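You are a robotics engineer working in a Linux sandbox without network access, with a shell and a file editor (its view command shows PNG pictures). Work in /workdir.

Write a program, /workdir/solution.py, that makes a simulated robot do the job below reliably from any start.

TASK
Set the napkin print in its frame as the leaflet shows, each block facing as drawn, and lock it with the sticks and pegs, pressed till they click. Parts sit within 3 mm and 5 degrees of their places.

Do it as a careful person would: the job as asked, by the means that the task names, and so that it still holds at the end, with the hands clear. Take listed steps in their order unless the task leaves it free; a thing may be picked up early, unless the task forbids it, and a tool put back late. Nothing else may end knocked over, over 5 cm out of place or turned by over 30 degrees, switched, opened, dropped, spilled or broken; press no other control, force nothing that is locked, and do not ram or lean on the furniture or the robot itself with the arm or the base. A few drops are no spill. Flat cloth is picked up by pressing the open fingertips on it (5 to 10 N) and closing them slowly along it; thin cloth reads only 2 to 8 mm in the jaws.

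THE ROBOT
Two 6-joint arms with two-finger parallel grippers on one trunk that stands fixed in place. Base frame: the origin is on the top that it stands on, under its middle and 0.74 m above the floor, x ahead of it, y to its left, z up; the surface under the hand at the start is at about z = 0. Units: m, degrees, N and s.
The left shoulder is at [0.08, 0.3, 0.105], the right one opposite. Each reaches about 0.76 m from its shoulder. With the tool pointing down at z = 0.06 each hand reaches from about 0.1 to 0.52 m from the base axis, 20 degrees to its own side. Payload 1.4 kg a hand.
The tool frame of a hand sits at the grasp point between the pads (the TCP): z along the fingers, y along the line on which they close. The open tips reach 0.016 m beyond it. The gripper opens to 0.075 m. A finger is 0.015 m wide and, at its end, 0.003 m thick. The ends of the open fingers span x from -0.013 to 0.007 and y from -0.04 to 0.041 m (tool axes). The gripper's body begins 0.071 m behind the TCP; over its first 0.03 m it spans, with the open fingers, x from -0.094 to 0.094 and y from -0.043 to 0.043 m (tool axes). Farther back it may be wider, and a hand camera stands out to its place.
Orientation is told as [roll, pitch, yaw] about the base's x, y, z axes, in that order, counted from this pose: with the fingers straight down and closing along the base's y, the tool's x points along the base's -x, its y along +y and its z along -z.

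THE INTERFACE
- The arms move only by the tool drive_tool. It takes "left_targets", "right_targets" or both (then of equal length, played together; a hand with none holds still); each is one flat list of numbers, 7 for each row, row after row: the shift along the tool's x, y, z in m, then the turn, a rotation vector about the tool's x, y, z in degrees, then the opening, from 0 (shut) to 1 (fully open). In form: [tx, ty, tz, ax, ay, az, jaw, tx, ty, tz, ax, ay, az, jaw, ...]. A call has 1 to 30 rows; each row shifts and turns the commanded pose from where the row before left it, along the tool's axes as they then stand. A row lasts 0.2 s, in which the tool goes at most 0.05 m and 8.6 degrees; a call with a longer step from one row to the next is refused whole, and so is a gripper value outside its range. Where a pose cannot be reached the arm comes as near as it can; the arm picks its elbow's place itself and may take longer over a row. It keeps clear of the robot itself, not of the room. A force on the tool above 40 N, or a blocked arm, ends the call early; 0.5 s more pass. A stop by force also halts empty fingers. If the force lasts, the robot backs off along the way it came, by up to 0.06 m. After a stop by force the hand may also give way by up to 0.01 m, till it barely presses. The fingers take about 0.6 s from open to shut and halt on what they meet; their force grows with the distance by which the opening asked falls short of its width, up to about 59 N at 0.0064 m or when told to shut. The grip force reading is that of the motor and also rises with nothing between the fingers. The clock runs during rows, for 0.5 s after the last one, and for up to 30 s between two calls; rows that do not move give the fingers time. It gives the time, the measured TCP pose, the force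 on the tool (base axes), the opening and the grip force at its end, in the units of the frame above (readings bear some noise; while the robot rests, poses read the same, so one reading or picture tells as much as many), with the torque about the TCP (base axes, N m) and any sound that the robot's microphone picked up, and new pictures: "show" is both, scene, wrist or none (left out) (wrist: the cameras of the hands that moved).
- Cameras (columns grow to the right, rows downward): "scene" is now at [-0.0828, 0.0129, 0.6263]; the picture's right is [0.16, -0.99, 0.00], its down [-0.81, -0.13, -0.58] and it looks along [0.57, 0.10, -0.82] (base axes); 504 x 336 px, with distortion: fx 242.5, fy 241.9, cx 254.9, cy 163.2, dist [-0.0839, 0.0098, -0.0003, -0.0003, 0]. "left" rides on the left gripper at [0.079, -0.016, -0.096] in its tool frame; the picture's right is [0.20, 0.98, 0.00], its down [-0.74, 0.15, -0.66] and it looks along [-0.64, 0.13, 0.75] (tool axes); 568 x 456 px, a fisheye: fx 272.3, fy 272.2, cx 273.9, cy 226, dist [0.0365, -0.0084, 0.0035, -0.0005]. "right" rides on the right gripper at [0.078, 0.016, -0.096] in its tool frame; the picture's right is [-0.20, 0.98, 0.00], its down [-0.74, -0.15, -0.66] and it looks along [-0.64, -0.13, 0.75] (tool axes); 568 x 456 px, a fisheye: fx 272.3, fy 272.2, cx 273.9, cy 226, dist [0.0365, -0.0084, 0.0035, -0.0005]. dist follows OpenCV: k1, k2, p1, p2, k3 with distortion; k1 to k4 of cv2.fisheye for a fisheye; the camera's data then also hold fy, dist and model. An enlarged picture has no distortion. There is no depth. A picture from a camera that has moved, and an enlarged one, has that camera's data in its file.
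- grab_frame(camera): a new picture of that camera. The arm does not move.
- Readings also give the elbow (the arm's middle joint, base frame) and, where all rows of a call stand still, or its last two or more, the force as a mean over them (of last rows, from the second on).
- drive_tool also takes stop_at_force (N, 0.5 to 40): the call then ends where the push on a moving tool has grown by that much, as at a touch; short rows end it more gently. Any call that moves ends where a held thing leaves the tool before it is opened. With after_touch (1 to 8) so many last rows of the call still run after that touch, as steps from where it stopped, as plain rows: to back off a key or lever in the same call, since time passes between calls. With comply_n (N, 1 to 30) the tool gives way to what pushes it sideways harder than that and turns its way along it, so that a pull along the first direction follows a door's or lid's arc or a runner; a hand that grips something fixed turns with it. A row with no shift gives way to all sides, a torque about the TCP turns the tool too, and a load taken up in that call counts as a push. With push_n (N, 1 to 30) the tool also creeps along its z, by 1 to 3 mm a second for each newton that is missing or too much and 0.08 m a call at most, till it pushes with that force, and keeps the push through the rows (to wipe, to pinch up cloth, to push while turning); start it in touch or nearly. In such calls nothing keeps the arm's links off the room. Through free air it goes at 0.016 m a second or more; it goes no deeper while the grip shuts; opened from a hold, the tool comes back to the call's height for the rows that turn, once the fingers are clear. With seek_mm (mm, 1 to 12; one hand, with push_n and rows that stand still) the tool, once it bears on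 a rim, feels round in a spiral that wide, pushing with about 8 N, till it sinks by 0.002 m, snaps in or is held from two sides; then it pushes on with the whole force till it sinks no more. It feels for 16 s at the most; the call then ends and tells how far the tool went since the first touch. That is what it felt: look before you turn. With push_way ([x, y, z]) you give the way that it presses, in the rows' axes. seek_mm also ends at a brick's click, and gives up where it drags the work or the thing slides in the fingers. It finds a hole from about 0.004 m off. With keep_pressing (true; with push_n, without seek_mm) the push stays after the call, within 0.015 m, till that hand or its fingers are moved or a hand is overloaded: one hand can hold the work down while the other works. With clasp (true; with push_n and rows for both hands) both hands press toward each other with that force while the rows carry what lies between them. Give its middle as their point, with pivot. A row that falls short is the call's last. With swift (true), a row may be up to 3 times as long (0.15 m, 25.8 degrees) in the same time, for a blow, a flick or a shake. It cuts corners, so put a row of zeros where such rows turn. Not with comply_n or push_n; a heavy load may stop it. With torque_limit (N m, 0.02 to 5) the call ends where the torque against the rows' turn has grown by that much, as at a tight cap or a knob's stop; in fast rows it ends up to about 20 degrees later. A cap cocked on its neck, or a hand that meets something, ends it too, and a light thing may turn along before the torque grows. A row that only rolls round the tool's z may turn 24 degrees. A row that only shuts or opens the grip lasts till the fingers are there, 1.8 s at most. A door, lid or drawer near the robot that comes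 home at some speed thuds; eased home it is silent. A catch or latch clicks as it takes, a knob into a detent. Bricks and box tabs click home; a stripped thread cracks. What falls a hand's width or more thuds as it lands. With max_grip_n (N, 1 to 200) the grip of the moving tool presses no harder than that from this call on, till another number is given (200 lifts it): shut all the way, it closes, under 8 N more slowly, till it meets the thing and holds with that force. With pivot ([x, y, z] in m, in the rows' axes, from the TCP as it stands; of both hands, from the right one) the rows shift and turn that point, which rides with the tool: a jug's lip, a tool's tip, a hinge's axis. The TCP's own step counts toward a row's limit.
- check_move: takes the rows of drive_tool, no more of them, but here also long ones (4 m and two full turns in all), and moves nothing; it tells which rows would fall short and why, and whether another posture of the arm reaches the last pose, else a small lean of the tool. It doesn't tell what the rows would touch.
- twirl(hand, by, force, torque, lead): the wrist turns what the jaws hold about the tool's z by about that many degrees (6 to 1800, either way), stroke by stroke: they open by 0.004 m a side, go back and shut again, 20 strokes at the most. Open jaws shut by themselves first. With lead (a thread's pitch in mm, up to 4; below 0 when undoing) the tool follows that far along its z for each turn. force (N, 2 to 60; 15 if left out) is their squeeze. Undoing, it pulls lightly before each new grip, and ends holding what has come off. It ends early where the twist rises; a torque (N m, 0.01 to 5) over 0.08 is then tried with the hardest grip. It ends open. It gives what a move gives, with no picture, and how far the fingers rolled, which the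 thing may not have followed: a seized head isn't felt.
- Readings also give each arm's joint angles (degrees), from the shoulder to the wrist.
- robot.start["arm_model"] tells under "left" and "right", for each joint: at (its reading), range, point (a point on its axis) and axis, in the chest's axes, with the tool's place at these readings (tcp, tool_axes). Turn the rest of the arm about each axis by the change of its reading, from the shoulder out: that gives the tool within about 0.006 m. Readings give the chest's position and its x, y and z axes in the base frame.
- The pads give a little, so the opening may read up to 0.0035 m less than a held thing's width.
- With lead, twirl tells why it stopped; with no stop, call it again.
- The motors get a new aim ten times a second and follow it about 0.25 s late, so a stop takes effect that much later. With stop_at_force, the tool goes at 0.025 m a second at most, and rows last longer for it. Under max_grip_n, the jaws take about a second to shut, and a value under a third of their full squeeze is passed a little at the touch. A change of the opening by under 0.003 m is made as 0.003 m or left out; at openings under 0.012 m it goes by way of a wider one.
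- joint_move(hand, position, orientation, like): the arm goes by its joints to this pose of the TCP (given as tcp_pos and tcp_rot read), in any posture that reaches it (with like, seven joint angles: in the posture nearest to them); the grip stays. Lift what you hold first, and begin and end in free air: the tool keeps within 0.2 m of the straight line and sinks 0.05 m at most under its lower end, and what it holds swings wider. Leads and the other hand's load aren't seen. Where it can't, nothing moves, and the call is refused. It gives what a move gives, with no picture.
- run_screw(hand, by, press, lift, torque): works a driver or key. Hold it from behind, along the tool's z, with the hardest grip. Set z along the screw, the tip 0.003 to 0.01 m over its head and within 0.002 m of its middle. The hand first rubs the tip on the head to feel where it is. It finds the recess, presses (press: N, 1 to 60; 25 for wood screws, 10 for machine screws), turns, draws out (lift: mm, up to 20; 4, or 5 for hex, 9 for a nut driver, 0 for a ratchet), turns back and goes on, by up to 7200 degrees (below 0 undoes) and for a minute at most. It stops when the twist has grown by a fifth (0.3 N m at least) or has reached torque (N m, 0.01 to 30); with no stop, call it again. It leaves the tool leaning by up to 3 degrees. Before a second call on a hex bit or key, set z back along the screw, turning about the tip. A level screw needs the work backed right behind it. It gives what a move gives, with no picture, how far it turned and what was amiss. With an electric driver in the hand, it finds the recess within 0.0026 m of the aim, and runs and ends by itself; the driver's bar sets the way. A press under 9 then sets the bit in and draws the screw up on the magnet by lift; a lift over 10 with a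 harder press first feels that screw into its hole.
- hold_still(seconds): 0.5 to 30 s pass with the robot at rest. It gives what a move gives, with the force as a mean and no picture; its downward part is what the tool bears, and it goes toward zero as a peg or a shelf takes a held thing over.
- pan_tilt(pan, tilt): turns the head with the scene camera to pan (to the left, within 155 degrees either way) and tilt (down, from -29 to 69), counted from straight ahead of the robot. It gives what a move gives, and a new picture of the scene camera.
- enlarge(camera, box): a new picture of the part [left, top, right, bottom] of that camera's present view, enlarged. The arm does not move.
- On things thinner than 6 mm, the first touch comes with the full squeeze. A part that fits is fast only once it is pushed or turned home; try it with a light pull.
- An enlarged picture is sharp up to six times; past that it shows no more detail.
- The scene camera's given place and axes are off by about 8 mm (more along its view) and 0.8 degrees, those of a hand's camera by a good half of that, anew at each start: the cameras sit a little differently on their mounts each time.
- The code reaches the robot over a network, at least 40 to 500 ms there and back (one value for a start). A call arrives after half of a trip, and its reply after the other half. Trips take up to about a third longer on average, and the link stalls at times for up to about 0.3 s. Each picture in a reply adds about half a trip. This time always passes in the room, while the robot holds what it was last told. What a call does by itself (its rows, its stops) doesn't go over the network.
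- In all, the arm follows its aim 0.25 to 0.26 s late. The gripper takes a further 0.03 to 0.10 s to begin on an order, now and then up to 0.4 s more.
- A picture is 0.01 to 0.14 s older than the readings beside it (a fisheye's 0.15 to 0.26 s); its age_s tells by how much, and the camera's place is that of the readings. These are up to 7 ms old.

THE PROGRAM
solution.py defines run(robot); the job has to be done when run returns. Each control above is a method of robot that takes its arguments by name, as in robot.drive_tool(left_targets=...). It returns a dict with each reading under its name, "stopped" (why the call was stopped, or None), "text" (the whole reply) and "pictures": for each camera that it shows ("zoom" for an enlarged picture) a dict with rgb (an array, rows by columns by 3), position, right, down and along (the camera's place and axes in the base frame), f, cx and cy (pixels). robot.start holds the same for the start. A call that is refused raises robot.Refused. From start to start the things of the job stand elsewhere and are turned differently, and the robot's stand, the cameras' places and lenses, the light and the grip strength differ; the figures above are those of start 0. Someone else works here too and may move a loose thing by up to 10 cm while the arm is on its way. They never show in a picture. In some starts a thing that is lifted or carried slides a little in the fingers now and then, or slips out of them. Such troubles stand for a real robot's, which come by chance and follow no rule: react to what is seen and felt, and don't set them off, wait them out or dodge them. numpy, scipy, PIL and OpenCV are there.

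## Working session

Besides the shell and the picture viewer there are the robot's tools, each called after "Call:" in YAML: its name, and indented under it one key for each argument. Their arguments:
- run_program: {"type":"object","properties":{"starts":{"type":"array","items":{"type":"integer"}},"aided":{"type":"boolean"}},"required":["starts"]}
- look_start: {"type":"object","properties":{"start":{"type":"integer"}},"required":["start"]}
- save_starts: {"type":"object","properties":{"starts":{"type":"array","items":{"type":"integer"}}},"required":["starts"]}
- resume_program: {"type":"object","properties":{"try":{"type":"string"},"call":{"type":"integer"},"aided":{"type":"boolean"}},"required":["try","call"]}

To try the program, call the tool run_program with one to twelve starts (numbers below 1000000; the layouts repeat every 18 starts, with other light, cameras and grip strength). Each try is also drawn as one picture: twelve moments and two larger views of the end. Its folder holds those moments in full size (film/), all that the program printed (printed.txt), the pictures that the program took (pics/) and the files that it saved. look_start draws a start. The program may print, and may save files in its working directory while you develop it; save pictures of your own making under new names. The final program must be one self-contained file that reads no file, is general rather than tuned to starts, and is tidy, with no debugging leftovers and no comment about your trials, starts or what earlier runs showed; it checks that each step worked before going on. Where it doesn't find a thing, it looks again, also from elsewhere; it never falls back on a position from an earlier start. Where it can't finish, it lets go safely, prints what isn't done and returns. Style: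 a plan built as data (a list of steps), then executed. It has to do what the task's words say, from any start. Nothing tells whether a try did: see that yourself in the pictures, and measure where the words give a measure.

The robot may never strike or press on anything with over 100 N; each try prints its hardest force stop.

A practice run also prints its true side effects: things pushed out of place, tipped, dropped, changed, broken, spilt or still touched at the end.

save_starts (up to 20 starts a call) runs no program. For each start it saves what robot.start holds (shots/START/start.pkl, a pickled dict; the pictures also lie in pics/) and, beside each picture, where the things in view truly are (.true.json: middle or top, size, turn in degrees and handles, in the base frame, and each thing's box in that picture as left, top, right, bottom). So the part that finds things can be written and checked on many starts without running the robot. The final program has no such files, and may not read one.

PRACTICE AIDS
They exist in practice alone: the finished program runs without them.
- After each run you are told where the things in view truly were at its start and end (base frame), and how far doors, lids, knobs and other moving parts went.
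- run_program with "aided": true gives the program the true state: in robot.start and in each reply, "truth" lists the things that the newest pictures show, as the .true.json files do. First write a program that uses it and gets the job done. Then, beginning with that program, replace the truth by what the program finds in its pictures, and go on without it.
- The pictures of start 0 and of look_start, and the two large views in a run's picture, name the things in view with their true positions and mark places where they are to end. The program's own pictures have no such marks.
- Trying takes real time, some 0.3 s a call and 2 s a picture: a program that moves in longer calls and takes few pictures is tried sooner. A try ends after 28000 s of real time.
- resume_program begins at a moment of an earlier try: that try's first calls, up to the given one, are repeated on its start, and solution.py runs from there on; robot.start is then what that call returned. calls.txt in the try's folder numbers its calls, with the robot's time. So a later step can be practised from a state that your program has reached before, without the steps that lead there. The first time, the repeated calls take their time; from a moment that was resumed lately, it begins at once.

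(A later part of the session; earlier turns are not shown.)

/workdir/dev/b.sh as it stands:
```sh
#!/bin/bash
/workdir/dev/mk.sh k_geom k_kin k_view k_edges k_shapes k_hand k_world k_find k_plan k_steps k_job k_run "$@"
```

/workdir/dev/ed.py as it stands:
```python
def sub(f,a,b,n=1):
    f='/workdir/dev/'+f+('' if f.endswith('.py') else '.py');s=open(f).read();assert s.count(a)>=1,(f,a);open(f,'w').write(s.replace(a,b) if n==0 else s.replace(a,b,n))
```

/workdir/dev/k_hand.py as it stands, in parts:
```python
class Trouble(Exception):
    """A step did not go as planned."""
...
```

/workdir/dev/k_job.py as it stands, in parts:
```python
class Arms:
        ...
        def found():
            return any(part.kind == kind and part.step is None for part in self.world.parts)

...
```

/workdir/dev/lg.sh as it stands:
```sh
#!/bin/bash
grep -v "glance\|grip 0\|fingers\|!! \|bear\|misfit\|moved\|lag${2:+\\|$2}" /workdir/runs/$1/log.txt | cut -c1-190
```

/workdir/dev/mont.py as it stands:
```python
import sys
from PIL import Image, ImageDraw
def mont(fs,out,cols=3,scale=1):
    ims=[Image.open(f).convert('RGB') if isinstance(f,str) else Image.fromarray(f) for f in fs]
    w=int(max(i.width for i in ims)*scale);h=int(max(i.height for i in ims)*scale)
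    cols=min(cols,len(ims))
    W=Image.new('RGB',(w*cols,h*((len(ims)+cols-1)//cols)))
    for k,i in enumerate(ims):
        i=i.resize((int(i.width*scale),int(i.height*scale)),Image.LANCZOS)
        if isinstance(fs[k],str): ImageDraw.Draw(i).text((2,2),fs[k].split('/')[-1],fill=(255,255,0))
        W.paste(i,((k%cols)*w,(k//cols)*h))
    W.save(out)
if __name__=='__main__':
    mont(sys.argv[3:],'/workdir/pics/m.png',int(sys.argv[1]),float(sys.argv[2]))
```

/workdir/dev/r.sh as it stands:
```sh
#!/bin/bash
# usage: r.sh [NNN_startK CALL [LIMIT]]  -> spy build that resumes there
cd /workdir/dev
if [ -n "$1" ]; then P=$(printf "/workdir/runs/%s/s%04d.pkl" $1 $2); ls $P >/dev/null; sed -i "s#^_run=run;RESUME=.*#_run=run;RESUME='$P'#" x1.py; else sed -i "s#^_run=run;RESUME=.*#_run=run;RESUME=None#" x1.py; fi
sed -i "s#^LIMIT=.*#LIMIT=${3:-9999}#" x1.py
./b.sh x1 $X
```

Call:
resume_program:
  try: "029_start206"
  call: 299

```text
start 206: the program ran to its end; ended at 969 s after 181 calls; force stops 0; side effects: none; picture: runs/035_start206/film.png
truly, at the start (base frame, m): corner block middle [0.133, 0.166, 0.018], turned 120.0 degrees; corner block middle [0.289, 0.266, 0.021], turned -109.0 degrees; corner block middle [0.118, 0.3, 0.012], turned -123.0 degrees; corner block middle [0.229, 0.215, 0.021], turned 118.0 degrees; long border block middle [0.385, 0.216, 0.021], turned 174.0 degrees; long border block middle [0.286, 0.411, 0.021], turned 79.0 degrees; short border block middle [0.235, -0.095, 0.021], turned 33.0 degrees; short border block middle [0.374, -0.159, 0.021], turned 49.0 degrees; flower block middle [0.227, -0.194, 0.021], turned -44.0 degrees; long locking stick middle [0.397, 0.077, 0.018], turned -79.0 degrees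; short locking stick middle [0.177, -0.315, 0.018], turned -25.0 degrees; taper peg middle [0.379, -0.232, 0.022], turned -13.0 degrees; taper peg middle [0.436, -0.281, 0.008], turned 63.0 degrees; printing parts board middle [0.275, 0.05, 0.011], turned -90.0 degrees; printing frame middle [0.24, 0.05, 0.019], turned -90.0 degrees; printing leaflet middle [0.587, 0.042, 0.133], turned -84.0 degrees
truly, at the end (base frame, m): corner block middle [0.218, 0.124, 0.03], turned 0.0 degrees; corner block middle [0.29, 0.124, 0.03], turned -90.0 degrees; corner block middle [0.218, 0.004, 0.03], turned 90.0 degrees; corner block middle [0.289, 0.004, 0.03], turned -180.0 degrees; long border block middle [0.218, 0.064, 0.03], turned 90.0 degrees; long border block middle [0.29, 0.064, 0.03], turned -90.0 degrees; short border block middle [0.254, 0.124, 0.03], turned 0.0 degrees; short border block middle [0.254, 0.004, 0.03], turned -180.0 degrees; flower block middle [0.254, 0.064, 0.03], turned -90.0 degrees; long locking stick middle [0.192, 0.05, 0.027], turned -89.0 degrees; short locking stick middle [0.254, -0.012, 0.027], turned 0.0 degrees; taper peg middle [0.38, -0.23, 0.022], turned 43.0 degrees; taper peg middle [0.436, -0.281, 0.008], turned 63.0 degrees; printing frame middle [0.24, 0.05, 0.019], turned -90.0 degrees; printing parts board middle [0.275, 0.05, 0.011], turned -90.0 degrees; printing leaflet middle [0.587, 0.042, 0.133], turned -84.0 degrees
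calls 480 cpu 33
```

```bash
cd /workdir; grep -v glance runs/035_start206/log.txt | cut -c1-200 | head -120
```

```text
FETCH near right corner call 299 t 0.0 cpu 0
  barred left [119.7 290.1  28. ] [ 23. -20. 148.  65.  96. -11.]
FETCH near right corner call 300 t 0.0 cpu 2
  barred left [122.3 288.4  24.6] [ 25.   0. 143.  66.  98.  -8.]
FETCH near right corner call 301 t 0.0 cpu 4
SWEEP corner [116.  292.6  11.6] call 301
    chose left take the corner [122.2 315.6   8. ] z [-81.9   0.  -57.4] y [-57.4   0.   81.9] -5.0
      lag [2.5 0.3]
      lag [3.6 0.4]
SURVEY 323 missing {} placed 8 v001
FETCH near right corner call 323 t 657.0 cpu 13
  barred left [104.4 213.2  24.3] [ 90. -47. 155.  70.  92. -93.]
FETCH near right corner call 324 t 657.0 cpu 15
  barred left [104.4 213.2  24.3] [ 45. -33. 151.  61.  93.  41.]
FETCH near right corner call 325 t 657.0 cpu 16
  barred left [107.6 213.   23.9] [ 34. -15. 146.  61.  85.  29.]
FETCH near right corner call 326 t 657.0 cpu 18
  barred right [103.8 204.4  20.6] [ 84.  28. 102.   4.  88.   2.]
FETCH near right corner call 327 t 657.0 cpu 20
  pick corner left cost 12.6 at [104.4 213.2  11.8] lean 30 30 tip 7.9 to [-55.  165.   11.8] stage
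      lag [2.4 0.6]
    examine corner 0.88 [-0.3  0.5 -0.1  2.3  0.   0.9]  v002
    examine corner 0.87 [ 0.2  0.4 -0.4 -0.7  0.1 -0.7]  v003
      lag [2.4 0.5]
    grip 0.97 [ 0.7 -0.  -1.6 -0.1 -2.7  0. ] w 22.9 v004
    examine corner 0.95 [ 0.1 -0.8  0.   0.   0.   1. ]  v005
FETCH near right corner call 351 t 717.7 cpu 23
      lag [3.4 0.3]
  pick corner right cost 7.0 at [183.  205.7  20.8] lean 45 25 tip 17.6 to [125.  -45.   14.9] stage
      lag [1.  0.3]
    examine corner 0.85 [ 1.8  1.4 -0.  -0.  -0.  -3. ]  v006
    examine corner 0.78 [-0.4 -0.3  0.   0.   0.   1.7]  v007
      lag [2.1 0.3]
    grip 0.97 [ 0.5 -0.4 -0.3 -0.   4.4  0. ] w 22.6 v008
    examine corner 0.92 [ 3.5 -5.4 -0.  -0.   0.  -1.2]  v009
FETCH near right corner call 373 t 765.8 cpu 29
      lag [1.1 0.4]
  pick corner left cost 3.1 at [365.6  -9.6  20.6] lean 0 0 tip 16.1 to [-30.5 -46.5  21.5] final
      lag [1.9 0.6]
    examine corner 0.89 [0.4 0.4 0.  0.  0.  1.1]  v010
    examine corner 0.87 [-0.   0.1  0.  -0.   0.   0.9]  v011
      lag [1.  0.5]
    grip 0.91 [ 1.4  0.  -0.3 -0.   1.6  0.3] w 22.9 v012
    grip 0.83 [ 0.2 -0.1 -0.6 -0.1 -1.2  0.2] w 22.9 v013
    examine corner 0.84 [ 0.9  1.   0.  -0.   0.   0.6]  v014
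    misfit near right corner [-9.   0.3  0.   0.6]
PUSH near right corner (np.int64(0),) call 399
    chose left push the near right corner [187.6  -4.7  23.9] z [ 20.8  -0.1 -97.8] y [97.8 -0.4 20.8] 0.1
      lag [1.7 0.3]
      bear [ 2. -0.  0.] tip off [ 2.9 -3.   1.2] force [-1.9  2.4 -1.2]   41.6
    examine corner 0.84 [ 0.4 -0.9 -0.1 -0.  -0.   1.2]  v015
    misfit near right corner [ 0.4 -0.7 -0.   1.2]
FETCH short stick call 410 t 834.3 cpu 30
      lag [4.  0.5]
  pick short stick right cost 5.5 at [ 172.6 -324.5   18. ] lean 15 15 tip 16.0 to [ 13.5 -72.7  18.9] final
      lag [0.5 0.3]
    examine short stick 0.92 [-0.3 -0.3  0.1  0.1 -0.1  0.1]  v016
    examine short stick 0.89 [-0.9  0.1 -0.1 -0.1  0.1 -0.1]  v017
      lag [1.2 0.1]
    grip 0.95 [ 0.  -0.5 -1.4 -0.7 -0.5 -0.3] w 9.0 v018
    grip 0.98 [ 0.1  0.1  0.5  0.8 -1.5  0. ] w 9.0 v019
    examine short stick 0.98 [-0.3  0.3 -0.1 -0.  -0.  -0. ]  v020
    misfit short stick [ -0.6 -10.6  -0.1   0.1]
PUSH short stick (np.int64(1),) call 434
    chose right push the short stick [249.8 -44.   30.4] z [  0.1  20.8 -97.8] y [ 0.4 97.8 20.8] 0.7
      lag [0.3 0.3]
      bear [0. 5. 0.] tip off [0.7 4.7 2.2] force [ 2.  -2.  -0.2]   49.2
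    examine short stick 0.81 [ 1.   1.4 -0.3 -0.3 -0.2 -0.1]  v021
    misfit short stick [ 0.4  1.5 -0.3  0.4]
FETCH long stick call 444 t 896.8 cpu 32
      lag [1.  0.4]
  pick long stick left cost 3.2 at [395.4  67.8  18.2] lean 6 0 tip 16.2 to [-48.5   0.   18.9] final
      lag [1.6 0.5]
    examine long stick 0.87 [-0.   0.1 -0.3 -2.2  5.2 -0.9]  v022
    examine long stick 0.81 [ 0.6  0.7 -0.4  0.8 -6.2 -0.1]  v023
      lag [2.5 0.4]
    grip 0.64 [-0.9  0.9 -1.4 -0.1  8.   0. ] w 9.0 v024
    grip 0.5 [ 0.3 -0.2  2.1 -0.2 -2.3  0.1] w 9.0 v025
      height over -1.3 [-0.6 -0.8]
    examine long stick 0.74 [ 0.1  2.2 -0.1 -0.  -0.1  0.2]  v026
    misfit long stick [-9.5  1.4 -0.1  0.5]
PUSH long stick (np.int64(0),) call 476
    chose left push the long stick [176.6  56.   30.4] z [ 20.8  -0.1 -97.8] y [97.8 -0.4 20.8] 0.7
      lag [2.5 0.6]
   !! push Enough()
```

```bash
cd /workdir; python dev/mont.py 2 0.7 runs/035_start206/v02[2-5].jpg; cat dev/k_edges.py
```

```text
class Solid:
    """A convex body."""

    def __init__(self, corners):
        hull = ConvexHull(corners)
        self.corners = np.asarray(corners, float)[hull.vertices]
        self.planes = np.unique(hull.equations.round(6), axis=0)
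        self.middle = self.corners.mean(0)
        self.radius = np.linalg.norm(self.corners - self.middle, axis=1).max()

    def moved(self, T):
        result = copy.copy(self)
        result.corners, result.middle, result.planes = carry(T, self.corners), carry(T, self.middle), self.planes @ inv(T)
        return result

    def distance(self, points):
        return (points @ self.planes[:, :3].T + self.planes[:, 3]).max(-1)

    def hides(self, eye, points, grow):
        start = self.planes[:, :3] @ eye + self.planes[:, 3] - grow
        slope = (points - eye) @ self.planes[:, :3].T
        cross = -start / np.where(np.abs(slope) < 1e-9, 1e-9, slope)
        enter = np.where(slope < 0, cross, 0).max(-1)
        leave = np.where(slope >= 0, cross, 1).min(-1)
        return enter < leave


def box(low, high):
    return Solid(list(itertools.product(*zip(low, high))))


def clearance(points, solids, far=12.0):
    """How near each set of points comes to any of the solids, up to `far`."""
    result, flat = np.full(len(points), far), points.reshape(-1, 3)
    owner = np.repeat(np.arange(len(points)), points.shape[1])
    order = np.argsort(flat[:, 2])
    flat, owner = flat[order], owner[order]
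    least, most = flat.min(0), flat.max(0)
    for solid in solids:
        low, high = solid.corners.min(0) - far, solid.corners.max(0) + far
        if np.all(low < most) and np.all(high > least):
            below = flat[:np.searchsorted(flat[:, 2], high[2])]
            near = np.flatnonzero(np.all((below > low) & (below < high), 1))
            np.minimum.at(result, owner[near], solid.distance(flat[near]))
    return result


ANY = (0.0, 0.0, 0.0)
BRIGHTER = (1.0, 1.0, 1.0)
DARKER = (-1.0, -1.0, -1.0)


def edge(start, end, side, facing=(), contrast=ANY, weight=1.0, spacing=3.0, inset=0.5):
    """Samples along a straight edge, one row each.

    The edge shows when every direction in `facing` points at the camera. `contrast` is how the
    colour changes when crossing it toward `side`: in one given way, or in either of two.
    """
    start, end = np.array(start, float), np.array(end, float)
    count = max(1, round(np.linalg.norm(end - start) / spacing))
    points = start + np.outer((np.arange(count) + inset) / (count - 1 + 2 * inset), end - start)
    facing = np.ravel([*facing, ANY, ANY][:2])
    rest = np.concatenate([unit(end - start), unit(side), facing, np.resize(unit(contrast), 6), [weight]])
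    return np.column_stack([points, np.tile(rest, (count, 1))])


POINT, ALONG, SIDE, FACE_A, FACE_B = (slice(i, i + 3) for i in range(0, 15, 3))
CONTRASTS, WEIGHT = slice(15, 21), 21


def box_edges(low, high, weight=1.0, spacing=3.0, outward=ANY):
    rows, limits = [], np.array([low, high], float)
    for axis in range(3):
        a, b = (axis + 1) % 3, (axis + 2) % 3
        for i, j in itertools.product((0, 1), repeat=2):
            ends = limits.copy()
            ends[:, a], ends[:, b] = limits[i, a], limits[j, b]
            first, second = np.eye(3)[a] * (2 * i - 1), np.eye(3)[b] * (2 * j - 1)
            for facing, side, contrast, share in (((first, second), first - second, ANY, 0.5),
                                                  ((first, -second), second, outward, 1), ((-first, second), first, outward, 1)):
                rows.append(edge(*ends, side, facing, contrast, weight * share, spacing, 1.0))
    return np.vstack(rows)


@dataclass
class Sighting:
    """A shape's pose in a camera's axes, with how well its edges matched."""
    pose: np.ndarray
    match: float = 0.0
    count: int = 0
    shown: float = 0.0
    information: np.ndarray = None

    @property
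    def evidence(self):
        return (self.match - 0.4) * self.count


def facing_edges(shape, T):
    """The edge samples of a shape at T that it does not itself hide from the camera."""
    eye = inv(T)[:3, 3]
    rows = shape.edges(eye)
    sight = eye - rows[:, POINT]
    rows = rows[((sight * rows[:, FACE_A]).sum(1) >= 0) & ((sight * rows[:, FACE_B]).sum(1) >= 0)]
    for solid in shape.solids if len(shape.solids) > 1 else ():
        rows = rows[~solid.hides(eye, rows[:, POINT], -0.4)]
    return rows


def visible_edges(view, shape, T, screens):
    """The edge samples of a shape at T that the camera can see, and what share of them that is."""
    rows = facing_edges(shape, T)
    total = max(len(rows), 1)
    rows = rows[view.inside(view.pixels(carry(T, rows[:, POINT])))]
    points = carry(T, rows[:, POINT])
    for solid, grow in screens:
        shown = ~solid.hides(np.zeros(3), points, grow)
        rows, points = rows[shown], points[shown]
    return rows, len(rows) / total


def project_edges(view, rows, T):
    points = carry(T, rows[:, POINT])
    at = view.pixels(points)
    along = unit(view.pixels(points + 0.2 * rows[:, ALONG] @ T[:3, :3].T) - at)
    normal = along[:, ::-1] * [1, -1]
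    side = view.pixels(points + 0.2 * rows[:, SIDE] @ T[:3, :3].T) - at
    return at, along, normal * np.where((normal * side).sum(1, keepdims=True) < 0, -1, 1)


def edge_response(rows, gradient):
    first, second = np.moveaxis(rows[:, CONTRASTS].reshape(len(rows), *[1] * (gradient.ndim - 2), 2, 3), -2, 0)
    response = np.maximum((gradient * first).sum(-1), (gradient * second).sum(-1))
    return np.where(np.any(first, -1), response, np.linalg.norm(gradient, axis=-1))


def find_edges(view, image, rows, T, reach):
    """For each sample, the offsets and strengths of the four best edges across it in the picture."""
    at, along, normal = project_edges(view, rows, T)
    steps = np.arange(-reach - 2, reach + 3)
    grid = (at[:, None, None] + steps[:, None, None] * normal[:, None, None]
            + np.array([-1.2, 0, 1.2])[:, None] * along[:, None, None])
    profile = view.sample(grid, image).mean(2)
    response = edge_response(rows, (profile[:, 2:] - profile[:, :-2]) / 2)
    before, peak, after = response[:, :-2], response[:, 1:-1], response[:, 2:]
    strength = np.where((peak > before) & (peak >= after), peak, 0)
    offset = steps[2:-2] + np.clip((before - after) / (2 * (before - 2 * peak + after) - 1e-9), -0.5, 0.5)
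    best = np.argsort(-strength, 1)[:, :4]
    strength, offset = np.take_along_axis(strength, best, 1), np.take_along_axis(offset, best, 1)
    return at, normal, offset, np.clip((strength - 0.012) / 0.07, 0, 1) * (0.6 + 0.4 * strength / (strength[:, :1] + 1e-6))


def nudged(T, step):
    return pose(T[:3, 3] + step[:3], turn(step[3:]) @ T[:3, :3])


def difference(T, reference):
    return np.concatenate([T[:3, 3] - reference[:3, 3], turn_of(T[:3, :3] @ reference[:3, :3].T)])


def edge_slopes(view, points, origin, normal):
    """How far each sample moves across its edge, in pixels, per millimetre and degree of the pose."""
    at = view.pixels(points)
    shift = np.stack([((view.pixels(points + 0.05 * axis) - at) * normal).sum(1) / 0.05 for axis in np.eye(3)], 1)
    return np.column_stack([shift, np.radians(np.cross(points - origin, shift))])


def fit(view, shape, T, prior, screens=(), reaches=(10, 5, 3), anchor=None):
    """Moves a shape from T (camera axes) onto its edges; `prior` is the information that holds it at `anchor`."""
    anchor, image = T if anchor is None else anchor, shape.image(view, np.linalg.norm(T[:3, 3]))
    for reach in reaches:
        rows, shown = visible_edges(view, shape, T, screens)
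        if len(rows) < 8:
            return Sighting(T, information=prior)
        at, normal, offsets, strengths = find_edges(view, image, rows, T, reach)
        slopes = edge_slopes(view, carry(T, rows[:, POINT]), T[:3, 3], normal)
        index, start, step = np.arange(len(rows)), T, np.zeros(6)
        away = difference(start, anchor)
        for scale in np.geomspace(0.6 * reach, max(0.7, 0.2 * reach), 6):
            errors = offsets - (slopes @ step)[:, None]
            merits = strengths / (1 + (errors / scale) ** 2) ** 2
            best = merits.argmax(1)
            weights = merits[index, best] * rows[:, WEIGHT] / max(scale, 1.0) ** 2
            information = (slopes * weights[:, None]).T @ slopes
            step = np.linalg.solve(information + prior, slopes.T @ (weights * offsets[index, best]) - prior @ away)
        T = nudged(start, step)
    close = (strengths * np.exp(-((offsets - (slopes @ step)[:, None]) / 1.5) ** 2)).max(1)
    return Sighting(T, float(np.average(close, weights=rows[:, WEIGHT])), len(rows), shown, information)


def spread(millimetres, degrees, axes=np.eye(3)):
    """The information matrix for given uncertainties along and about the columns of `axes`."""
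    result = np.zeros((6, 6))
    result[:3, :3] = axes @ np.diag(np.ones(3) / np.square(millimetres)) @ axes.T
    result[3:, 3:] = axes @ np.diag(np.ones(3) / np.square(degrees)) @ axes.T
    return result


def slide_to_edges(view, shape, T, screens=(), reach=40, spins=(-4, -2, 0, 2, 4), sizes=(0.96, 1, 1.04)):
    """A coarse search: the camera turn and range that lay most of a shape's edges on edges of the picture."""
    rows, _ = visible_edges(view, shape, T, screens)
    if len(rows) < 8:
        return T
    rows = rows[::max(1, len(rows) // 160)]
    smooth = cv2.GaussianBlur(shape.image(view, np.linalg.norm(T[:3, 3])), (0, 0), 1.3)
    gradients = np.dstack([cv2.Sobel(smooth, cv2.CV_32F, *way) / 8 for way in ((1, 0), (0, 1))]) * view.valid[..., None]
    sight = unit(carry(T, rows[:, POINT]).mean(0))
    middle = view.pixels(sight * 100)
    shifts = np.array(list(itertools.product(np.arange(-reach, reach + 1, 3), repeat=2)), float)
    turns = turn(np.degrees(np.cross(sight, view.rays(middle + shifts))))
    best = (-1, T)
    for spin, size in itertools.product(spins, sizes):
        trial = shifted(turned(T, sight * spin, sight * 0), sight * (size - 1) * np.linalg.norm(T[:3, 3]))
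        normal = project_edges(view, rows, trial)[2]
        at = view.pixels(np.einsum("sij,nj->nsi", turns, carry(trial, rows[:, POINT])))
        index = np.clip(np.rint(at), 0, view.size - 1).astype(int)
        found = gradients[index[..., 1], index[..., 0]]
        across = found[..., :3] * normal[:, None, :1] + found[..., 3:] * normal[:, None, 1:]
        score = rows[:, WEIGHT] @ np.clip(edge_response(rows, across), 0, 0.07)
        if score.max() > best[0]:
            best = (score.max(), pose(axes=turns[score.argmax()]) @ trial)
    return best[1]
```

View /workdir/pics/m.png

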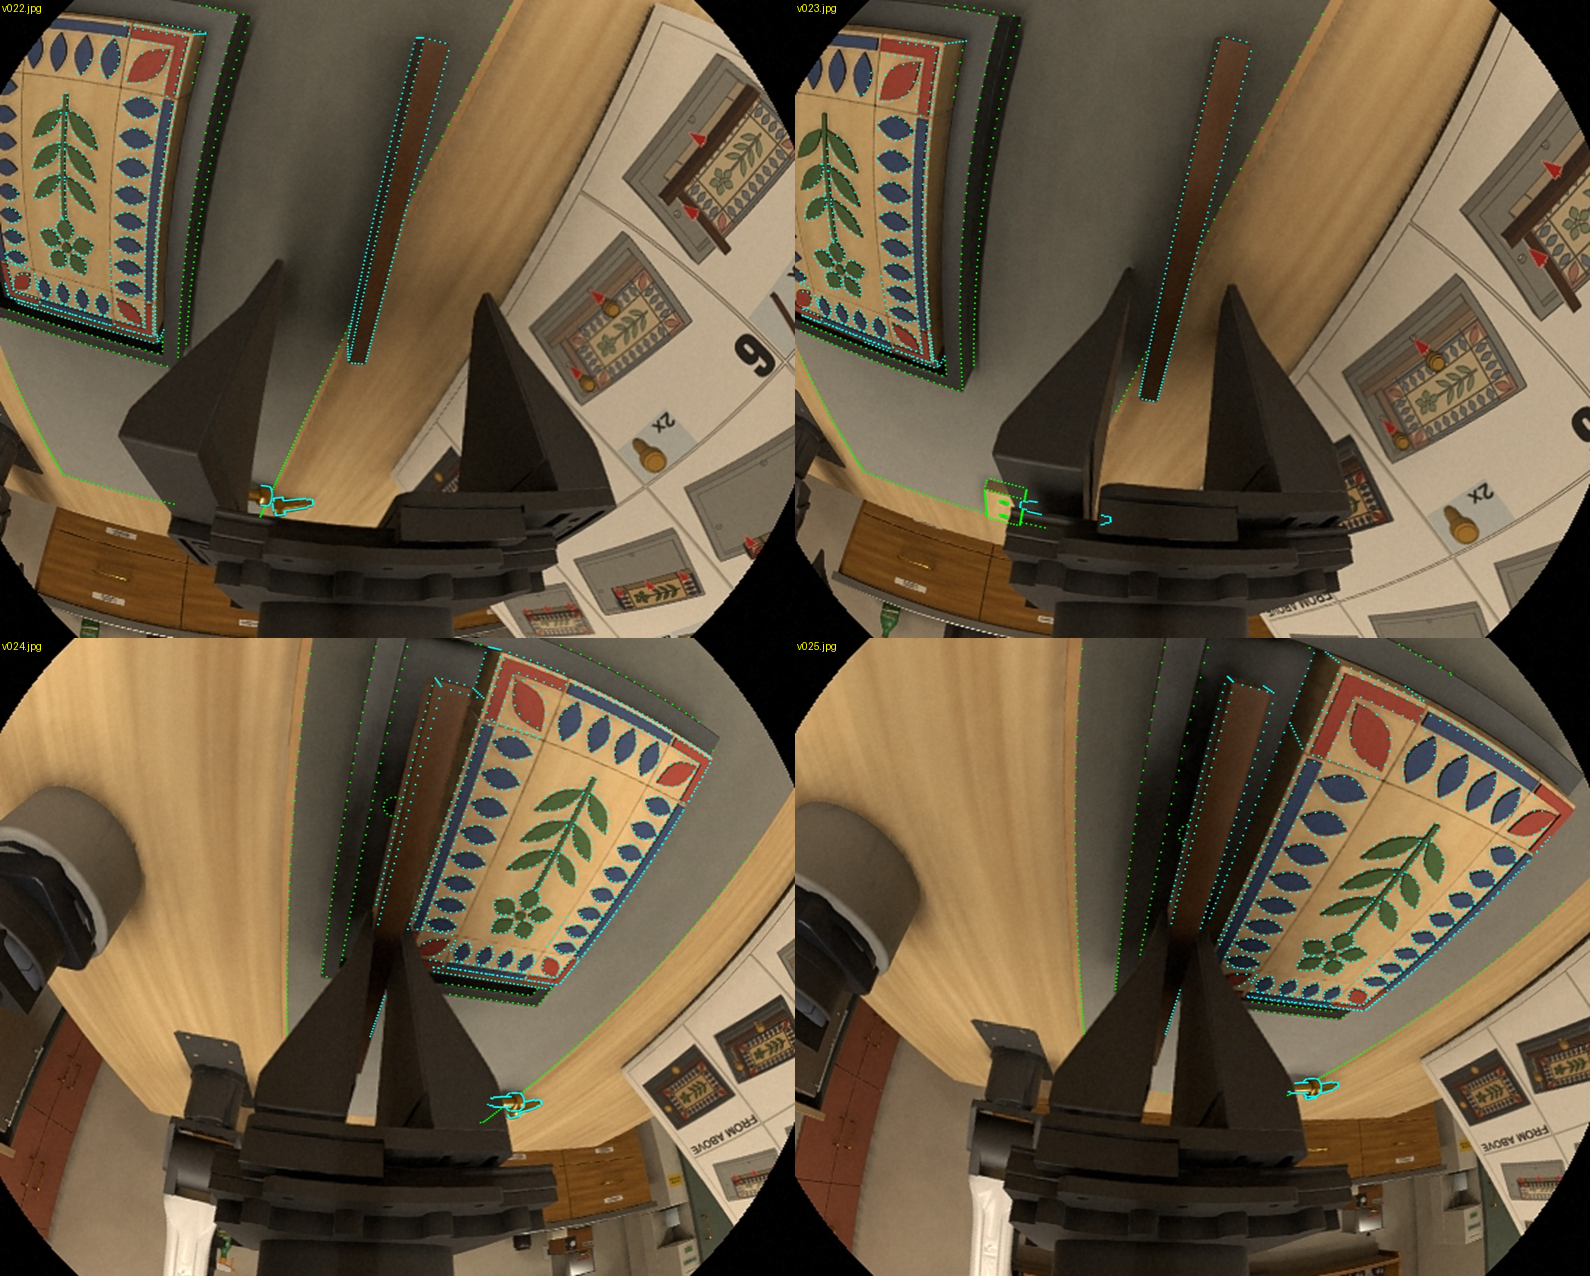

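```bash
cd /workdir; cat > /tmp/e.py <<'E'
from ed import sub
sub('k_job','''        if found.match < 0.45:
            raise Trouble(f"the {part.kind} has slipped")''','''        if found.match < (0.35 if "stick" in part.kind else 0.45):
            raise Trouble(f"the {part.kind} has slipped")''')
E
PYTHONPATH=/workdir/dev python /tmp/e.py; dev/r.sh "" "" 1000
```

```text
(no output)
```

Call:
run_program:
  starts: [218,219,220,223]

```text
start 218: the program ran to its end; ended at 1735 s after 876 calls; force stops 0; side effects: none; picture: runs/036_start218/film.png
truly, at the start (base frame, m): corner block middle [0.172, 0.145, 0.015], turned 115.0 degrees; corner block middle [0.166, 0.256, 0.012], turned 29.0 degrees; corner block middle [0.243, 0.398, 0.021], turned 7.0 degrees; corner block middle [0.33, 0.207, 0.021], turned -63.0 degrees; long border block middle [0.399, 0.233, 0.021], turned 116.0 degrees; long border block middle [0.308, 0.285, 0.021], turned -54.0 degrees; short border block middle [0.276, -0.131, 0.021], turned -155.0 degrees; short border block middle [0.33, -0.115, 0.021], turned -90.0 degrees; flower block middle [0.428, -0.162, 0.021], turned 73.0 degrees; long locking stick middle [0.494, 0.049, 0.005], turned -94.0 degrees; short locking stick middle [0.303, -0.244, 0.018], turned 158.0 degrees; taper peg middle [0.223, -0.191, 0.017], turned -142.0 degrees; taper peg middle [0.346, -0.168, 0.017], turned -160.0 degrees; printing parts board middle [0.325, 0.05, 0.011], turned -90.0 degrees; printing frame middle [0.29, 0.05, 0.019], turned -90.0 degrees; printing leaflet middle [0.629, -0.025, 0.133], turned -84.0 degrees
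truly, at the end (base frame, m): corner block middle [0.268, 0.124, 0.03], turned 0.0 degrees; corner block middle [0.268, 0.004, 0.03], turned 90.0 degrees; corner block middle [0.34, 0.124, 0.03], turned -90.0 degrees; corner block middle [0.34, 0.004, 0.03], turned -180.0 degrees; long border block middle [0.268, 0.064, 0.03], turned 90.0 degrees; long border block middle [0.34, 0.064, 0.03], turned -90.0 degrees; short border block middle [0.304, 0.124, 0.03], turned 0.0 degrees; short border block middle [0.304, 0.004, 0.03], turned -180.0 degrees; flower block middle [0.304, 0.064, 0.03], turned -90.0 degrees; long locking stick middle [0.251, 0.05, 0.027], turned 90.0 degrees; short locking stick middle [0.304, -0.013, 0.027], turned -180.0 degrees; taper peg middle [0.239, 0.063, 0.035], turned -72.0 degrees; taper peg middle [0.303, -0.026, 0.035], turned -131.0 degrees
The print is set and locked.
calls 876 cpu 177

start 219: the program ran to its end; ended at 995 s after 515 calls; force stops 0; side effects: none; picture: runs/036_start219/film.png
truly, at the start (base frame, m): corner block middle [0.183, 0.165, 0.018], turned -41.0 degrees; corner block middle [0.485, 0.3, 0.012], turned 52.0 degrees; corner block middle [0.262, 0.36, 0.021], turned 87.0 degrees; corner block middle [0.284, 0.237, 0.021], turned -109.0 degrees; long border block middle [0.363, 0.26, 0.021], turned 117.0 degrees; long border block middle [0.233, 0.456, 0.021], turned 5.0 degrees; short border block middle [0.245, -0.065, 0.021], turned 0.0 degrees; short border block middle [0.354, -0.044, 0.021], turned -166.0 degrees; flower block middle [0.261, -0.22, 0.021], turned 61.0 degrees; long locking stick middle [0.419, 0.033, 0.018], turned -92.0 degrees; short locking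 stick middle [0.319, -0.317, 0.005], turned -10.0 degrees; taper peg middle [0.465, -0.213, 0.013], turned -33.0 degrees; taper peg middle [0.422, -0.345, 0.008], turned -58.0 degrees; printing parts board middle [0.325, 0.1, 0.011], turned -90.0 degrees; printing frame middle [0.29, 0.1, 0.019], turned -90.0 degrees; printing leaflet middle [0.627, 0.044, 0.133], turned -80.0 degrees
truly, at the end (base frame, m): corner block middle [0.268, 0.174, 0.03], turned 0.0 degrees; corner block middle [0.266, 0.046, 0.03], turned 90.0 degrees; corner block middle [0.34, 0.174, 0.03], turned -90.0 degrees; corner block middle [0.34, 0.054, 0.03], turned 180.0 degrees; long border block middle [0.268, 0.114, 0.03], turned 90.0 degrees; long border block middle [0.34, 0.114, 0.03], turned -90.0 degrees; short border block middle [0.304, 0.174, 0.03], turned 0.0 degrees; short border block middle [0.304, 0.054, 0.03], turned 180.0 degrees; flower block middle [0.304, 0.114, 0.03], turned -90.0 degrees; long locking stick middle [0.419, 0.033, 0.018], turned -92.0 degrees; short locking stick middle [0.319, -0.317, 0.005], turned -10.0 degrees; taper peg middle [0.465, -0.213, 0.013], turned -32.0 degrees; taper peg middle [0.422, -0.345, 0.008], turned -58.0 degrees
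Trying again: the corner is not where it was.
Trying again: something is in the way of the left hand.
Trying again: the near right corner is not in its place.
Trying again: no hand can get there to take the corner.
Trying again: no hand can get there to take the corner.
Trying again: no hand can get there to take the corner.
Trying again: no hand can get there to take the corner.
Trying again: no hand can get there to take the corner.
Stopping, as too many attempts have failed.
Not done: near right corner, short stick, long stick, near peg, right peg.
calls 515 cpu 161

start 220: the program ran to its end; ended at 986 s after 548 calls; force stops 0; side effects: none; picture: runs/036_start220/film.png
truly, at the start (base frame, m): corner block middle [0.175, 0.088, 0.015], turned -101.0 degrees; corner block middle [0.246, 0.463, 0.021], turned 128.0 degrees; corner block middle [0.175, 0.332, 0.016], turned 126.0 degrees; corner block middle [0.415, 0.24, 0.021], turned -101.0 degrees; long border block middle [0.359, 0.273, 0.021], turned -75.0 degrees; long border block middle [0.342, 0.434, 0.021], turned 58.0 degrees; short border block middle [0.268, -0.038, 0.021], turned 92.0 degrees; short border block middle [0.362, -0.074, 0.021], turned 175.0 degrees; flower block middle [0.235, -0.113, 0.021], turned 4.0 degrees; long locking stick middle [0.44, 0.037, 0.018], turned 79.0 degrees; short locking stick middle [0.308, -0.312, 0.016], turned -59.0 degrees; taper peg middle [0.32, -0.167, 0.017], turned -70.0 degrees; taper peg middle [0.319, -0.219, 0.017], turned -161.0 degrees; printing parts board middle [0.325, 0.1, 0.011], turned -90.0 degrees; printing frame middle [0.29, 0.1, 0.019], turned -90.0 degrees; printing leaflet middle [0.608, 0.065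, 0.133], turned -86.0 degrees
truly, at the end (base frame, m): corner block middle [0.34, 0.054, 0.03], turned 180.0 degrees; corner block middle [0.268, 0.174, 0.03], turned 0.0 degrees; corner block middle [0.141, 0.395, 0.012], turned 131.0 degrees; corner block middle [0.34, 0.174, 0.03], turned -90.0 degrees; long border block middle [0.34, 0.114, 0.03], turned -90.0 degrees; long border block middle [0.268, 0.113, 0.03], turned 90.0 degrees; short border block middle [0.304, 0.054, 0.03], turned 180.0 degrees; short border block middle [0.304, 0.174, 0.03], turned 0.0 degrees; flower block middle [0.304, 0.114, 0.03], turned -90.0 degrees; long locking stick middle [0.44, 0.037, 0.018], turned 79.0 degrees; short locking stick middle [0.308, -0.313, 0.016], turned -59.0 degrees; taper peg middle [0.32, -0.167, 0.017], turned -70.0 degrees; taper peg middle [0.319, -0.218, 0.017], turned -161.0 degrees
Trying again: the left arm was stopped: stopped in row 11 (left hand): the held thing left the tool; the commanded pose is now the measured one.
Trying again: something is in the way of the left hand.
Trying again: something is in the way of the left hand.
Trying again: something is in the way of the left hand.
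Trying again: something is in the way of the left hand.
Trying again: something is in the way of the left hand.
Stopping, as too many attempts have failed.
Not done: near right corner, short stick, long stick, near peg, right peg.
calls 548 cpu 151

start 223: the program ran to its end; ended at 1616 s after 808 calls; force stops 0; side effects: none; picture: runs/036_start223/film.png
truly, at the start (base frame, m): corner block middle [0.161, 0.168, 0.012], turned -111.0 degrees; corner block middle [0.484, 0.22, 0.012], turned -120.0 degrees; corner block middle [0.417, 0.318, 0.021], turned -69.0 degrees; corner block middle [0.27, -0.041, 0.021], turned -2.0 degrees; long border block middle [0.316, 0.287, 0.021], turned -35.0 degrees; long border block middle [0.286, 0.477, 0.021], turned -61.0 degrees; short border block middle [0.381, -0.096, 0.021], turned 44.0 degrees; short border block middle [0.401, -0.031, 0.021], turned -136.0 degrees; flower block middle [0.256, -0.21, 0.021], turned 84.0 degrees; long locking stick middle [0.41, 0.1, 0.018], turned -90.0 degrees; short locking stick middle [0.399, -0.34, 0.014], turned -82.0 degrees; taper peg middle [0.466, -0.215, 0.013], turned -30.0 degrees; taper peg middle [0.355, -0.247, 0.017], turned -47.0 degrees; printing parts board middle [0.325, 0.1, 0.011], turned -90.0 degrees; printing frame middle [0.29, 0.1, 0.019], turned -90.0 degrees; printing leaflet middle [0.64, 0.029, 0.133], turned -86.0 degrees
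truly, at the end (base frame, m): corner block middle [0.269, 0.174, 0.03], turned 0.0 degrees; corner block middle [0.268, 0.054, 0.03], turned 90.0 degrees; corner block middle [0.34, 0.174, 0.03], turned -90.0 degrees; corner block middle [0.34, 0.054, 0.03], turned 180.0 degrees; long border block middle [0.34, 0.114, 0.03], turned -90.0 degrees; long border block middle [0.268, 0.114, 0.03], turned 90.0 degrees; short border block middle [0.304, 0.174, 0.03], turned 0.0 degrees; short border block middle [0.304, 0.054, 0.03], turned 180.0 degrees; flower block middle [0.304, 0.114, 0.03], turned -90.0 degrees; long locking stick middle [0.251, 0.1, 0.027], turned -90.0 degrees; short locking stick middle [0.304, 0.038, 0.027], turned 180.0 degrees; taper peg middle [0.239, 0.113, 0.035], turned -123.0 degrees; taper peg middle [0.302, 0.025, 0.035], turned -49.0 degrees
Trying again: the long border is not where it was.
The print is set and locked.
calls 808 cpu 125
```

```bash
cd /workdir; dev/lg.sh 036_start219 | grep -v "chose" | sed -n '1,200p' | awk '/FETCH near right corner/{f=1} f' | head -50; echo; grep -n -B8 -A3 "not where" runs/036_start219/log.txt | cut -c1-170 | head -30
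```

```text
FETCH near right corner call 370 t 729.6 cpu 72
    examine corner 0.78 [ -0.5   0.3   0.2  70.9 -55.4   2.2]  v054
FETCH near right corner call 375 t 740.4 cpu 74
  pick corner left cost 8.5 at [497.2 300.2  11.8] lean 15 15 tip 7.4 to [ -70.  -225.    11.8] stage
    examine corner 0.84 [ 0.4 -0.8 -0.  -0.  -0.  -1. ]  v055
    examine corner 0.9 [ 0.1 -0.7  0.   0.   0.   0.6]  v056
    examine corner 0.77 [-0.2  1.2  0.  -0.  -0.   1.3]  v058
FETCH near right corner call 398 t 784.6 cpu 77
  pick corner left cost 6.3 at [ 230.8 -124.1   20.8] lean 45 45 tip 22.3 to [-22.5 -54.5  21.5] final
      NEW 402 left hand out of reach, approached as far as the arm can row 2 (row 2: the arm would meet the robot's body; short by 0.01 m and 0.0 degrees)
    examine corner 0.78 [ 0.7  0.5 -0.1  0.   0.  -1.8]  v059
   settle off 404 [ 0.2  2.5 11.3  0.3  0.   0. ] q [ 92.   39.3  84.9  58.2 137.7 -86.5] want [ 92.   40.6  85.4  56.1 137.7 -86.5] time: 796.7 left_tcp_pos: [0.1981, -0.1195, 0.0682] left_
    anchor left 408 [-2.8  0.6 11.8 -0.7 -0.2  0.2] -> [-0.8  0.4 -1.3 -0.3 -0.1  0. ]
    anchor left 410 [-1.   0.1 -1.5 -0.4 -0.1  0. ] -> [-1.   0.1 -1.5 -0.4 -0.1  0. ]
SURVEY 419 missing {} placed 8 v060
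FETCH near right corner call 419 t 812.8 cpu 88
  pick corner right cost 6.5 at [ 231.5 -123.6   20.8] lean 45 45 tip 22.2 to [-22.5 -54.5  21.5] final
    examine corner 0.78 [ 0.  -1.   0.  -0.   0.   0.2]  v061
    examine corner 0.76 [-0.3 -0.3  0.  -0.   0.   0.3]  v062
    examine corner 0.69 [-2.8 -0.3 -0.   1.9 90.1 -1.5] ink? v065
    anchor right 452 [-0.3 -1.   1.4  0.1  0.5  0.1] -> [ 0.6 -0.9  0.3  0.2  0.3  0.2]
SURVEY 461 missing {} placed 8 v066
FETCH near right corner call 461 t 904.8 cpu 99
SWEEP corner [275.1  45.4  30.5] call 461
SURVEY 470 missing {} placed 8 v067
FETCH near right corner call 470 t 904.8 cpu 109
SWEEP corner [275.1  45.4  30.5] call 470
SURVEY 479 missing {} placed 8 v068
FETCH near right corner call 479 t 904.8 cpu 121
SWEEP corner [275.1  45.4  30.5] call 479
SURVEY 488 missing {} placed 8 v069
FETCH near right corner call 488 t 904.8 cpu 131
SWEEP corner [275.1  45.4  30.5] call 488
SURVEY 497 missing {} placed 8 v070
FETCH near right corner call 497 t 904.8 cpu 142
SWEEP corner [275.1  45.4  30.5] call 497
SURVEY 506 missing {} placed 8 v071
FETCH near right corner call 506 t 904.8 cpu 152
SWEEP corner [275.1  45.4  30.5] call 506
SURVEY 515 missing {} placed 8 v072

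33-FETCH far left corner call 61 t 135.7 cpu 37
34-      lag [1.6 0.5]
35-  pick corner left cost 2.4 at [295.6 236.8  20.6] lean 0 0 tip 20.6 to [49.5 73.5 21.5] final
36-      lag [1.1 0.6]
37-      glance l 69 0.81 [-0.8 -0.7  0.4 -0.1  0.   0. ]
38-    examine corner 0.84 [0.1 0.1 0.  0.  0.  1.1]  v002
39-      glance l 71 0.81 [-1.   0.5 -0.2  0.   0.1  0.1]
40-    examine corner 0.23 [0. 0. 0. 0. 0. 0.]  v003
41:   !! pick Trouble('the corner is not where it was')
42:   !! fetch Trouble('the corner is not where it was')
43-      lag [1.7 0.4]
44-    anchor left 75 [-1.9 -0.1 -0.6 -0.   0.2  0.5] -> [-0.7 -0.  -0.4  0.   0.2  0.2]
45-SURVEY 84 missing {} placed 0 v004
```

```bash
cd /workdir; grep -v "lag\|glance" runs/036_start220/log.txt | awk '/FETCH near right corner/{f=1} f' | cut -c1-220 | head -70
```

```text
FETCH near right corner call 380 t 750.7 cpu 74
SWEEP corner [177.1 318.9  17.2] call 380
    chose left take the corner [183.5 295.1   8. ] z [-18.3 -18.3 -96.6] y [ 84.3  47.7 -25. ] -6.7
SURVEY 403 missing {} placed 8 v052
FETCH near right corner call 403 t 774.9 cpu 88
  pick corner left cost 4.8 at [145.4 387.8  11.6] lean 0 0 tip 11.6 to [-30.5 -46.5  21.5] final
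    examine corner 0.86 [ 0.1 -0.1 -0.   0.  -0.   1.3]  v053
      NEW 409 left hand out of reach, approached as far as the arm can row 2 (row 2: the arm would meet the robot's body; short by 0.006 m and 0.0 degrees)
   settle off 409 [-1.2  0.7 18.6 -0.5  0.1 -0.8] q [-29.5 -32.3 140.6  72.7  90.5 -76.6] want [-28.6 -31.8 144.7  67.7  90.9 -74.9] time: 801.5 left_tcp_pos: [0.1393, 0.3958, 0.0685] left_tcp_rot: [-0.8, 0.7, -47.1] lef
   !! pick Trouble('something is in the way of the left hand')
   !! fetch Trouble('something is in the way of the left hand')
    anchor left 412 [ 0.5  1.8 17.9 -0.6  0.2 -0.7] -> [ 0.6  0.4 -1.4 -0.4 -0.1 -0.3]
    anchor left 414 [ 0.4  0.1 -1.6 -0.5 -0.2 -0.3] -> [ 0.4  0.1 -1.5 -0.5 -0.2 -0.3]
SURVEY 427 missing {} placed 8 v054
FETCH near right corner call 427 t 811.2 cpu 98
  pick corner left cost 5.2 at [145.5 387.7  11.6] lean 0 0 tip 11.6 to [-30.5 -46.5  21.5] final
    examine corner 0.86 [-0.  -0.3  0.  -0.   0.  -0.6]  v055
      NEW 433 left hand out of reach, approached as far as the arm can row 2 (row 2: the arm would meet the robot's body; short by 0.006 m and 0.0 degrees)
   settle off 433 [ 0.2 -0.5 18.4 -0.3 -0.   0.5] q [-28.6 -32.4 140.7  72.4  90.6 -75.1] want [-28.5 -32.  144.8  67.8  90.9 -75.6] time: 834.9 left_tcp_pos: [0.1406, 0.3945, 0.0683] left_tcp_rot: [-0.5, 0.8, -46.6] lef
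   !! pick Trouble('something is in the way of the left hand')
   !! fetch Trouble('something is in the way of the left hand')
    anchor left 436 [-2.7  0.4 18.8  0.1  0.   0.3] -> [-0.4  0.4 -1.9 -0.5 -0.2  0. ]
    anchor left 438 [-0.7  0.1 -1.7 -0.5 -0.1  0.1] -> [-0.7  0.1 -1.7 -0.5 -0.1  0.1]
SURVEY 451 missing {} placed 8 v056
FETCH near right corner call 451 t 844.6 cpu 109
  barred left [142.2 391.   29.9] [-51. -31. 148.  66.  76. -98.]
FETCH near right corner call 452 t 844.6 cpu 109
  pick corner left cost 5.5 at [145.5 387.4  11.6] lean 15 15 tip 13.5 to [-30.5 -46.5  21.5] final
    examine corner 0.84 [-0.2  0.2  0.   0.  -0.   0. ]  v057
      NEW 458 left hand out of reach, approached as far as the arm can row 2 (row 2: the arm would meet the robot's body; short by 0.004 m and 0.0 degrees)
   settle off 458 [ 2.5 -3.7 17.5 -0.1  0.1 -0. ] q [ -7.3 -22.8 140.2  72.1 102.9 -53.3] want [ -8.8 -22.2 144.   67.4 103.2 -54.8] time: 868.5 left_tcp_pos: [0.1491, 0.3837, 0.068] left_tcp_rot: [-0.1, 16.0, -47.1] lef
   !! pick Trouble('something is in the way of the left hand')
   !! fetch Trouble('something is in the way of the left hand')
    anchor left 461 [ 2.8 -4.  17.3 -0.2  0.   0.2] -> [ 0.9  0.3  1.7  0.1  0.2 -0. ]
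    anchor left 463 [ 1.   0.3  1.7  0.   0.2 -0. ] -> [ 1.   0.3  1.7  0.   0.2 -0. ]
SURVEY 476 missing {} placed 8 v058
FETCH near right corner call 476 t 878.1 cpu 119
  pick corner left cost 5.6 at [145.2 387.6  11.6] lean 0 0 tip 11.6 to [-30.5 -46.5  21.5] final
    examine corner 0.86 [ 0.2 -0.2 -0.  -0.   0.   0.5]  v059
      NEW 482 left hand out of reach, approached as far as the arm can row 2 (row 2: the arm would meet the robot's body; short by 0.006 m and 0.0 degrees)
   settle off 482 [ 0.1 -0.7 18.2 -0.4  0.1  0. ] q [-28.5 -32.2 140.6  72.4  90.6 -74.9] want [-28.6 -31.9 144.7  67.7  90.9 -75. ] time: 902.0 left_tcp_pos: [0.1406, 0.3942, 0.0681] left_tcp_rot: [-0.7, 0.8, -46.4] lef
   !! pick Trouble('something is in the way of the left hand')
   !! fetch Trouble('something is in the way of the left hand')
    anchor left 485 [-1.5  0.7 17.  -0.3  0.2 -0.1] -> [-1.1  0.4 -0.2 -0.2  0.1  0. ]
    anchor left 487 [-0.4 -0.2 -1.5 -0.4  0.2 -0.2] -> [-0.4 -0.2 -1.5 -0.4  0.2 -0.2]
SURVEY 500 missing {} placed 8 v060
FETCH near right corner call 500 t 911.7 cpu 130
  pick corner left cost 5.9 at [145.5 387.4  11.6] lean 15 15 tip 13.5 to [-30.5 -46.5  21.5] final
    examine corner 0.85 [-0.2  0.3  0.   0.  -0.  -0.4]  v061
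      NEW 506 left hand out of reach, approached as far as the arm can row 2 (row 2: the arm would meet the robot's body; short by 0.005 m and 0.0 degrees)
   settle off 506 [ 2.6 -4.4 18.6  0.   0.   0.4] q [ -7.2 -22.6 139.9  72.4 102.9 -52.6] want [ -9.  -22.1 144.   67.4 103.2 -54.8] time: 936.1 left_tcp_pos: [0.1492, 0.3833, 0.0692] left_tcp_rot: [0.0, 16.1, -46.5] lef
   !! pick Trouble('something is in the way of the left hand')
   !! fetch Trouble('something is in the way of the left hand')
    anchor left 509 [ 1.4 -3.5 18.2  0.2 -0.1  0.2] -> [-0.  -0.   1.9 -0.1 -0.2 -0.1]
    anchor left 511 [ 0.1 -0.1  2.  -0.1 -0.2 -0. ] -> [ 0.1 -0.1  2.  -0.1 -0.2 -0. ]
SURVEY 524 missing {} placed 8 v062
FETCH near right corner call 524 t 946.0 cpu 141
  pick corner left cost 6.0 at [145.3 387.7  11.6] lean 0 0 tip 11.6 to [-30.5 -46.5  21.5] final
    examine corner 0.85 [ 0.1 -0.2 -0.  -0.   0.  -1. ]  v063
      NEW 530 left hand out of reach, approached as far as the arm can row 2 (row 2: the arm would meet the robot's body; short by 0.006 m and 0.0 degrees)
   settle off 530 [ 0.5 -0.4 18.3 -0.  -0.   0.4] q [-28.3 -32.5 140.8  72.3  90.8 -75.7] want [-28.5 -32.1 144.8  67.9  90.8 -76.3] time: 971.0 left_tcp_pos: [0.141, 0.3946, 0.0681] left_tcp_rot: [-0.4, 0.9, -47.4] left
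   !! pick Trouble('something is in the way of the left hand')
   !! fetch Trouble('something is in the way of the left hand')
    anchor left 533 [-2.7 -1.6 17.6 -0.2 -0.   0.3] -> [-1.   0.2 -0.5 -0.2 -0.   0.1]
    anchor left 535 [-1.1 -0.  -0.7 -0.3 -0.1  0.1] -> [-1.  -0.1 -0.7 -0.3 -0.1  0.1]
SURVEY 548 missing {} placed 8 v064
```

```bash
cd /workdir; grep -n "check_move" runs/036_start220/calls.txt | tail -8 | cut -c1-300; ls runs/036_start220 | head -5; grep -n "^42[6-9]\|^43[0-4]" runs/036_start220/calls.txt | cut -c1-260;  python dev/mont.py 3 0.5 runs/036_start219/v06[2-6].jpg runs/036_start219/v003.jpg
```

```text
453:453 860.0 s check_move
454:454 860.2 s check_move
477:477 892.7 s check_move
478:478 892.9 s check_move
501:501 927.5 s check_move
502:502 927.8 s check_move
525:525 961.5 s check_move
526:526 961.7 s check_move
calls.txt
film
film.png
log.txt
pics
426:426 815.9 s enlarge
427:427 816.2 s enlarge
428:428 825.5 s check_move
429:429 825.7 s check_move
430:430 831.5 s drive_tool
431:431 832.4 s drive_tool
432:432 832.6 s grab_frame
433:433 834.9 s drive_tool
434:434 836.2 s drive_tool
```

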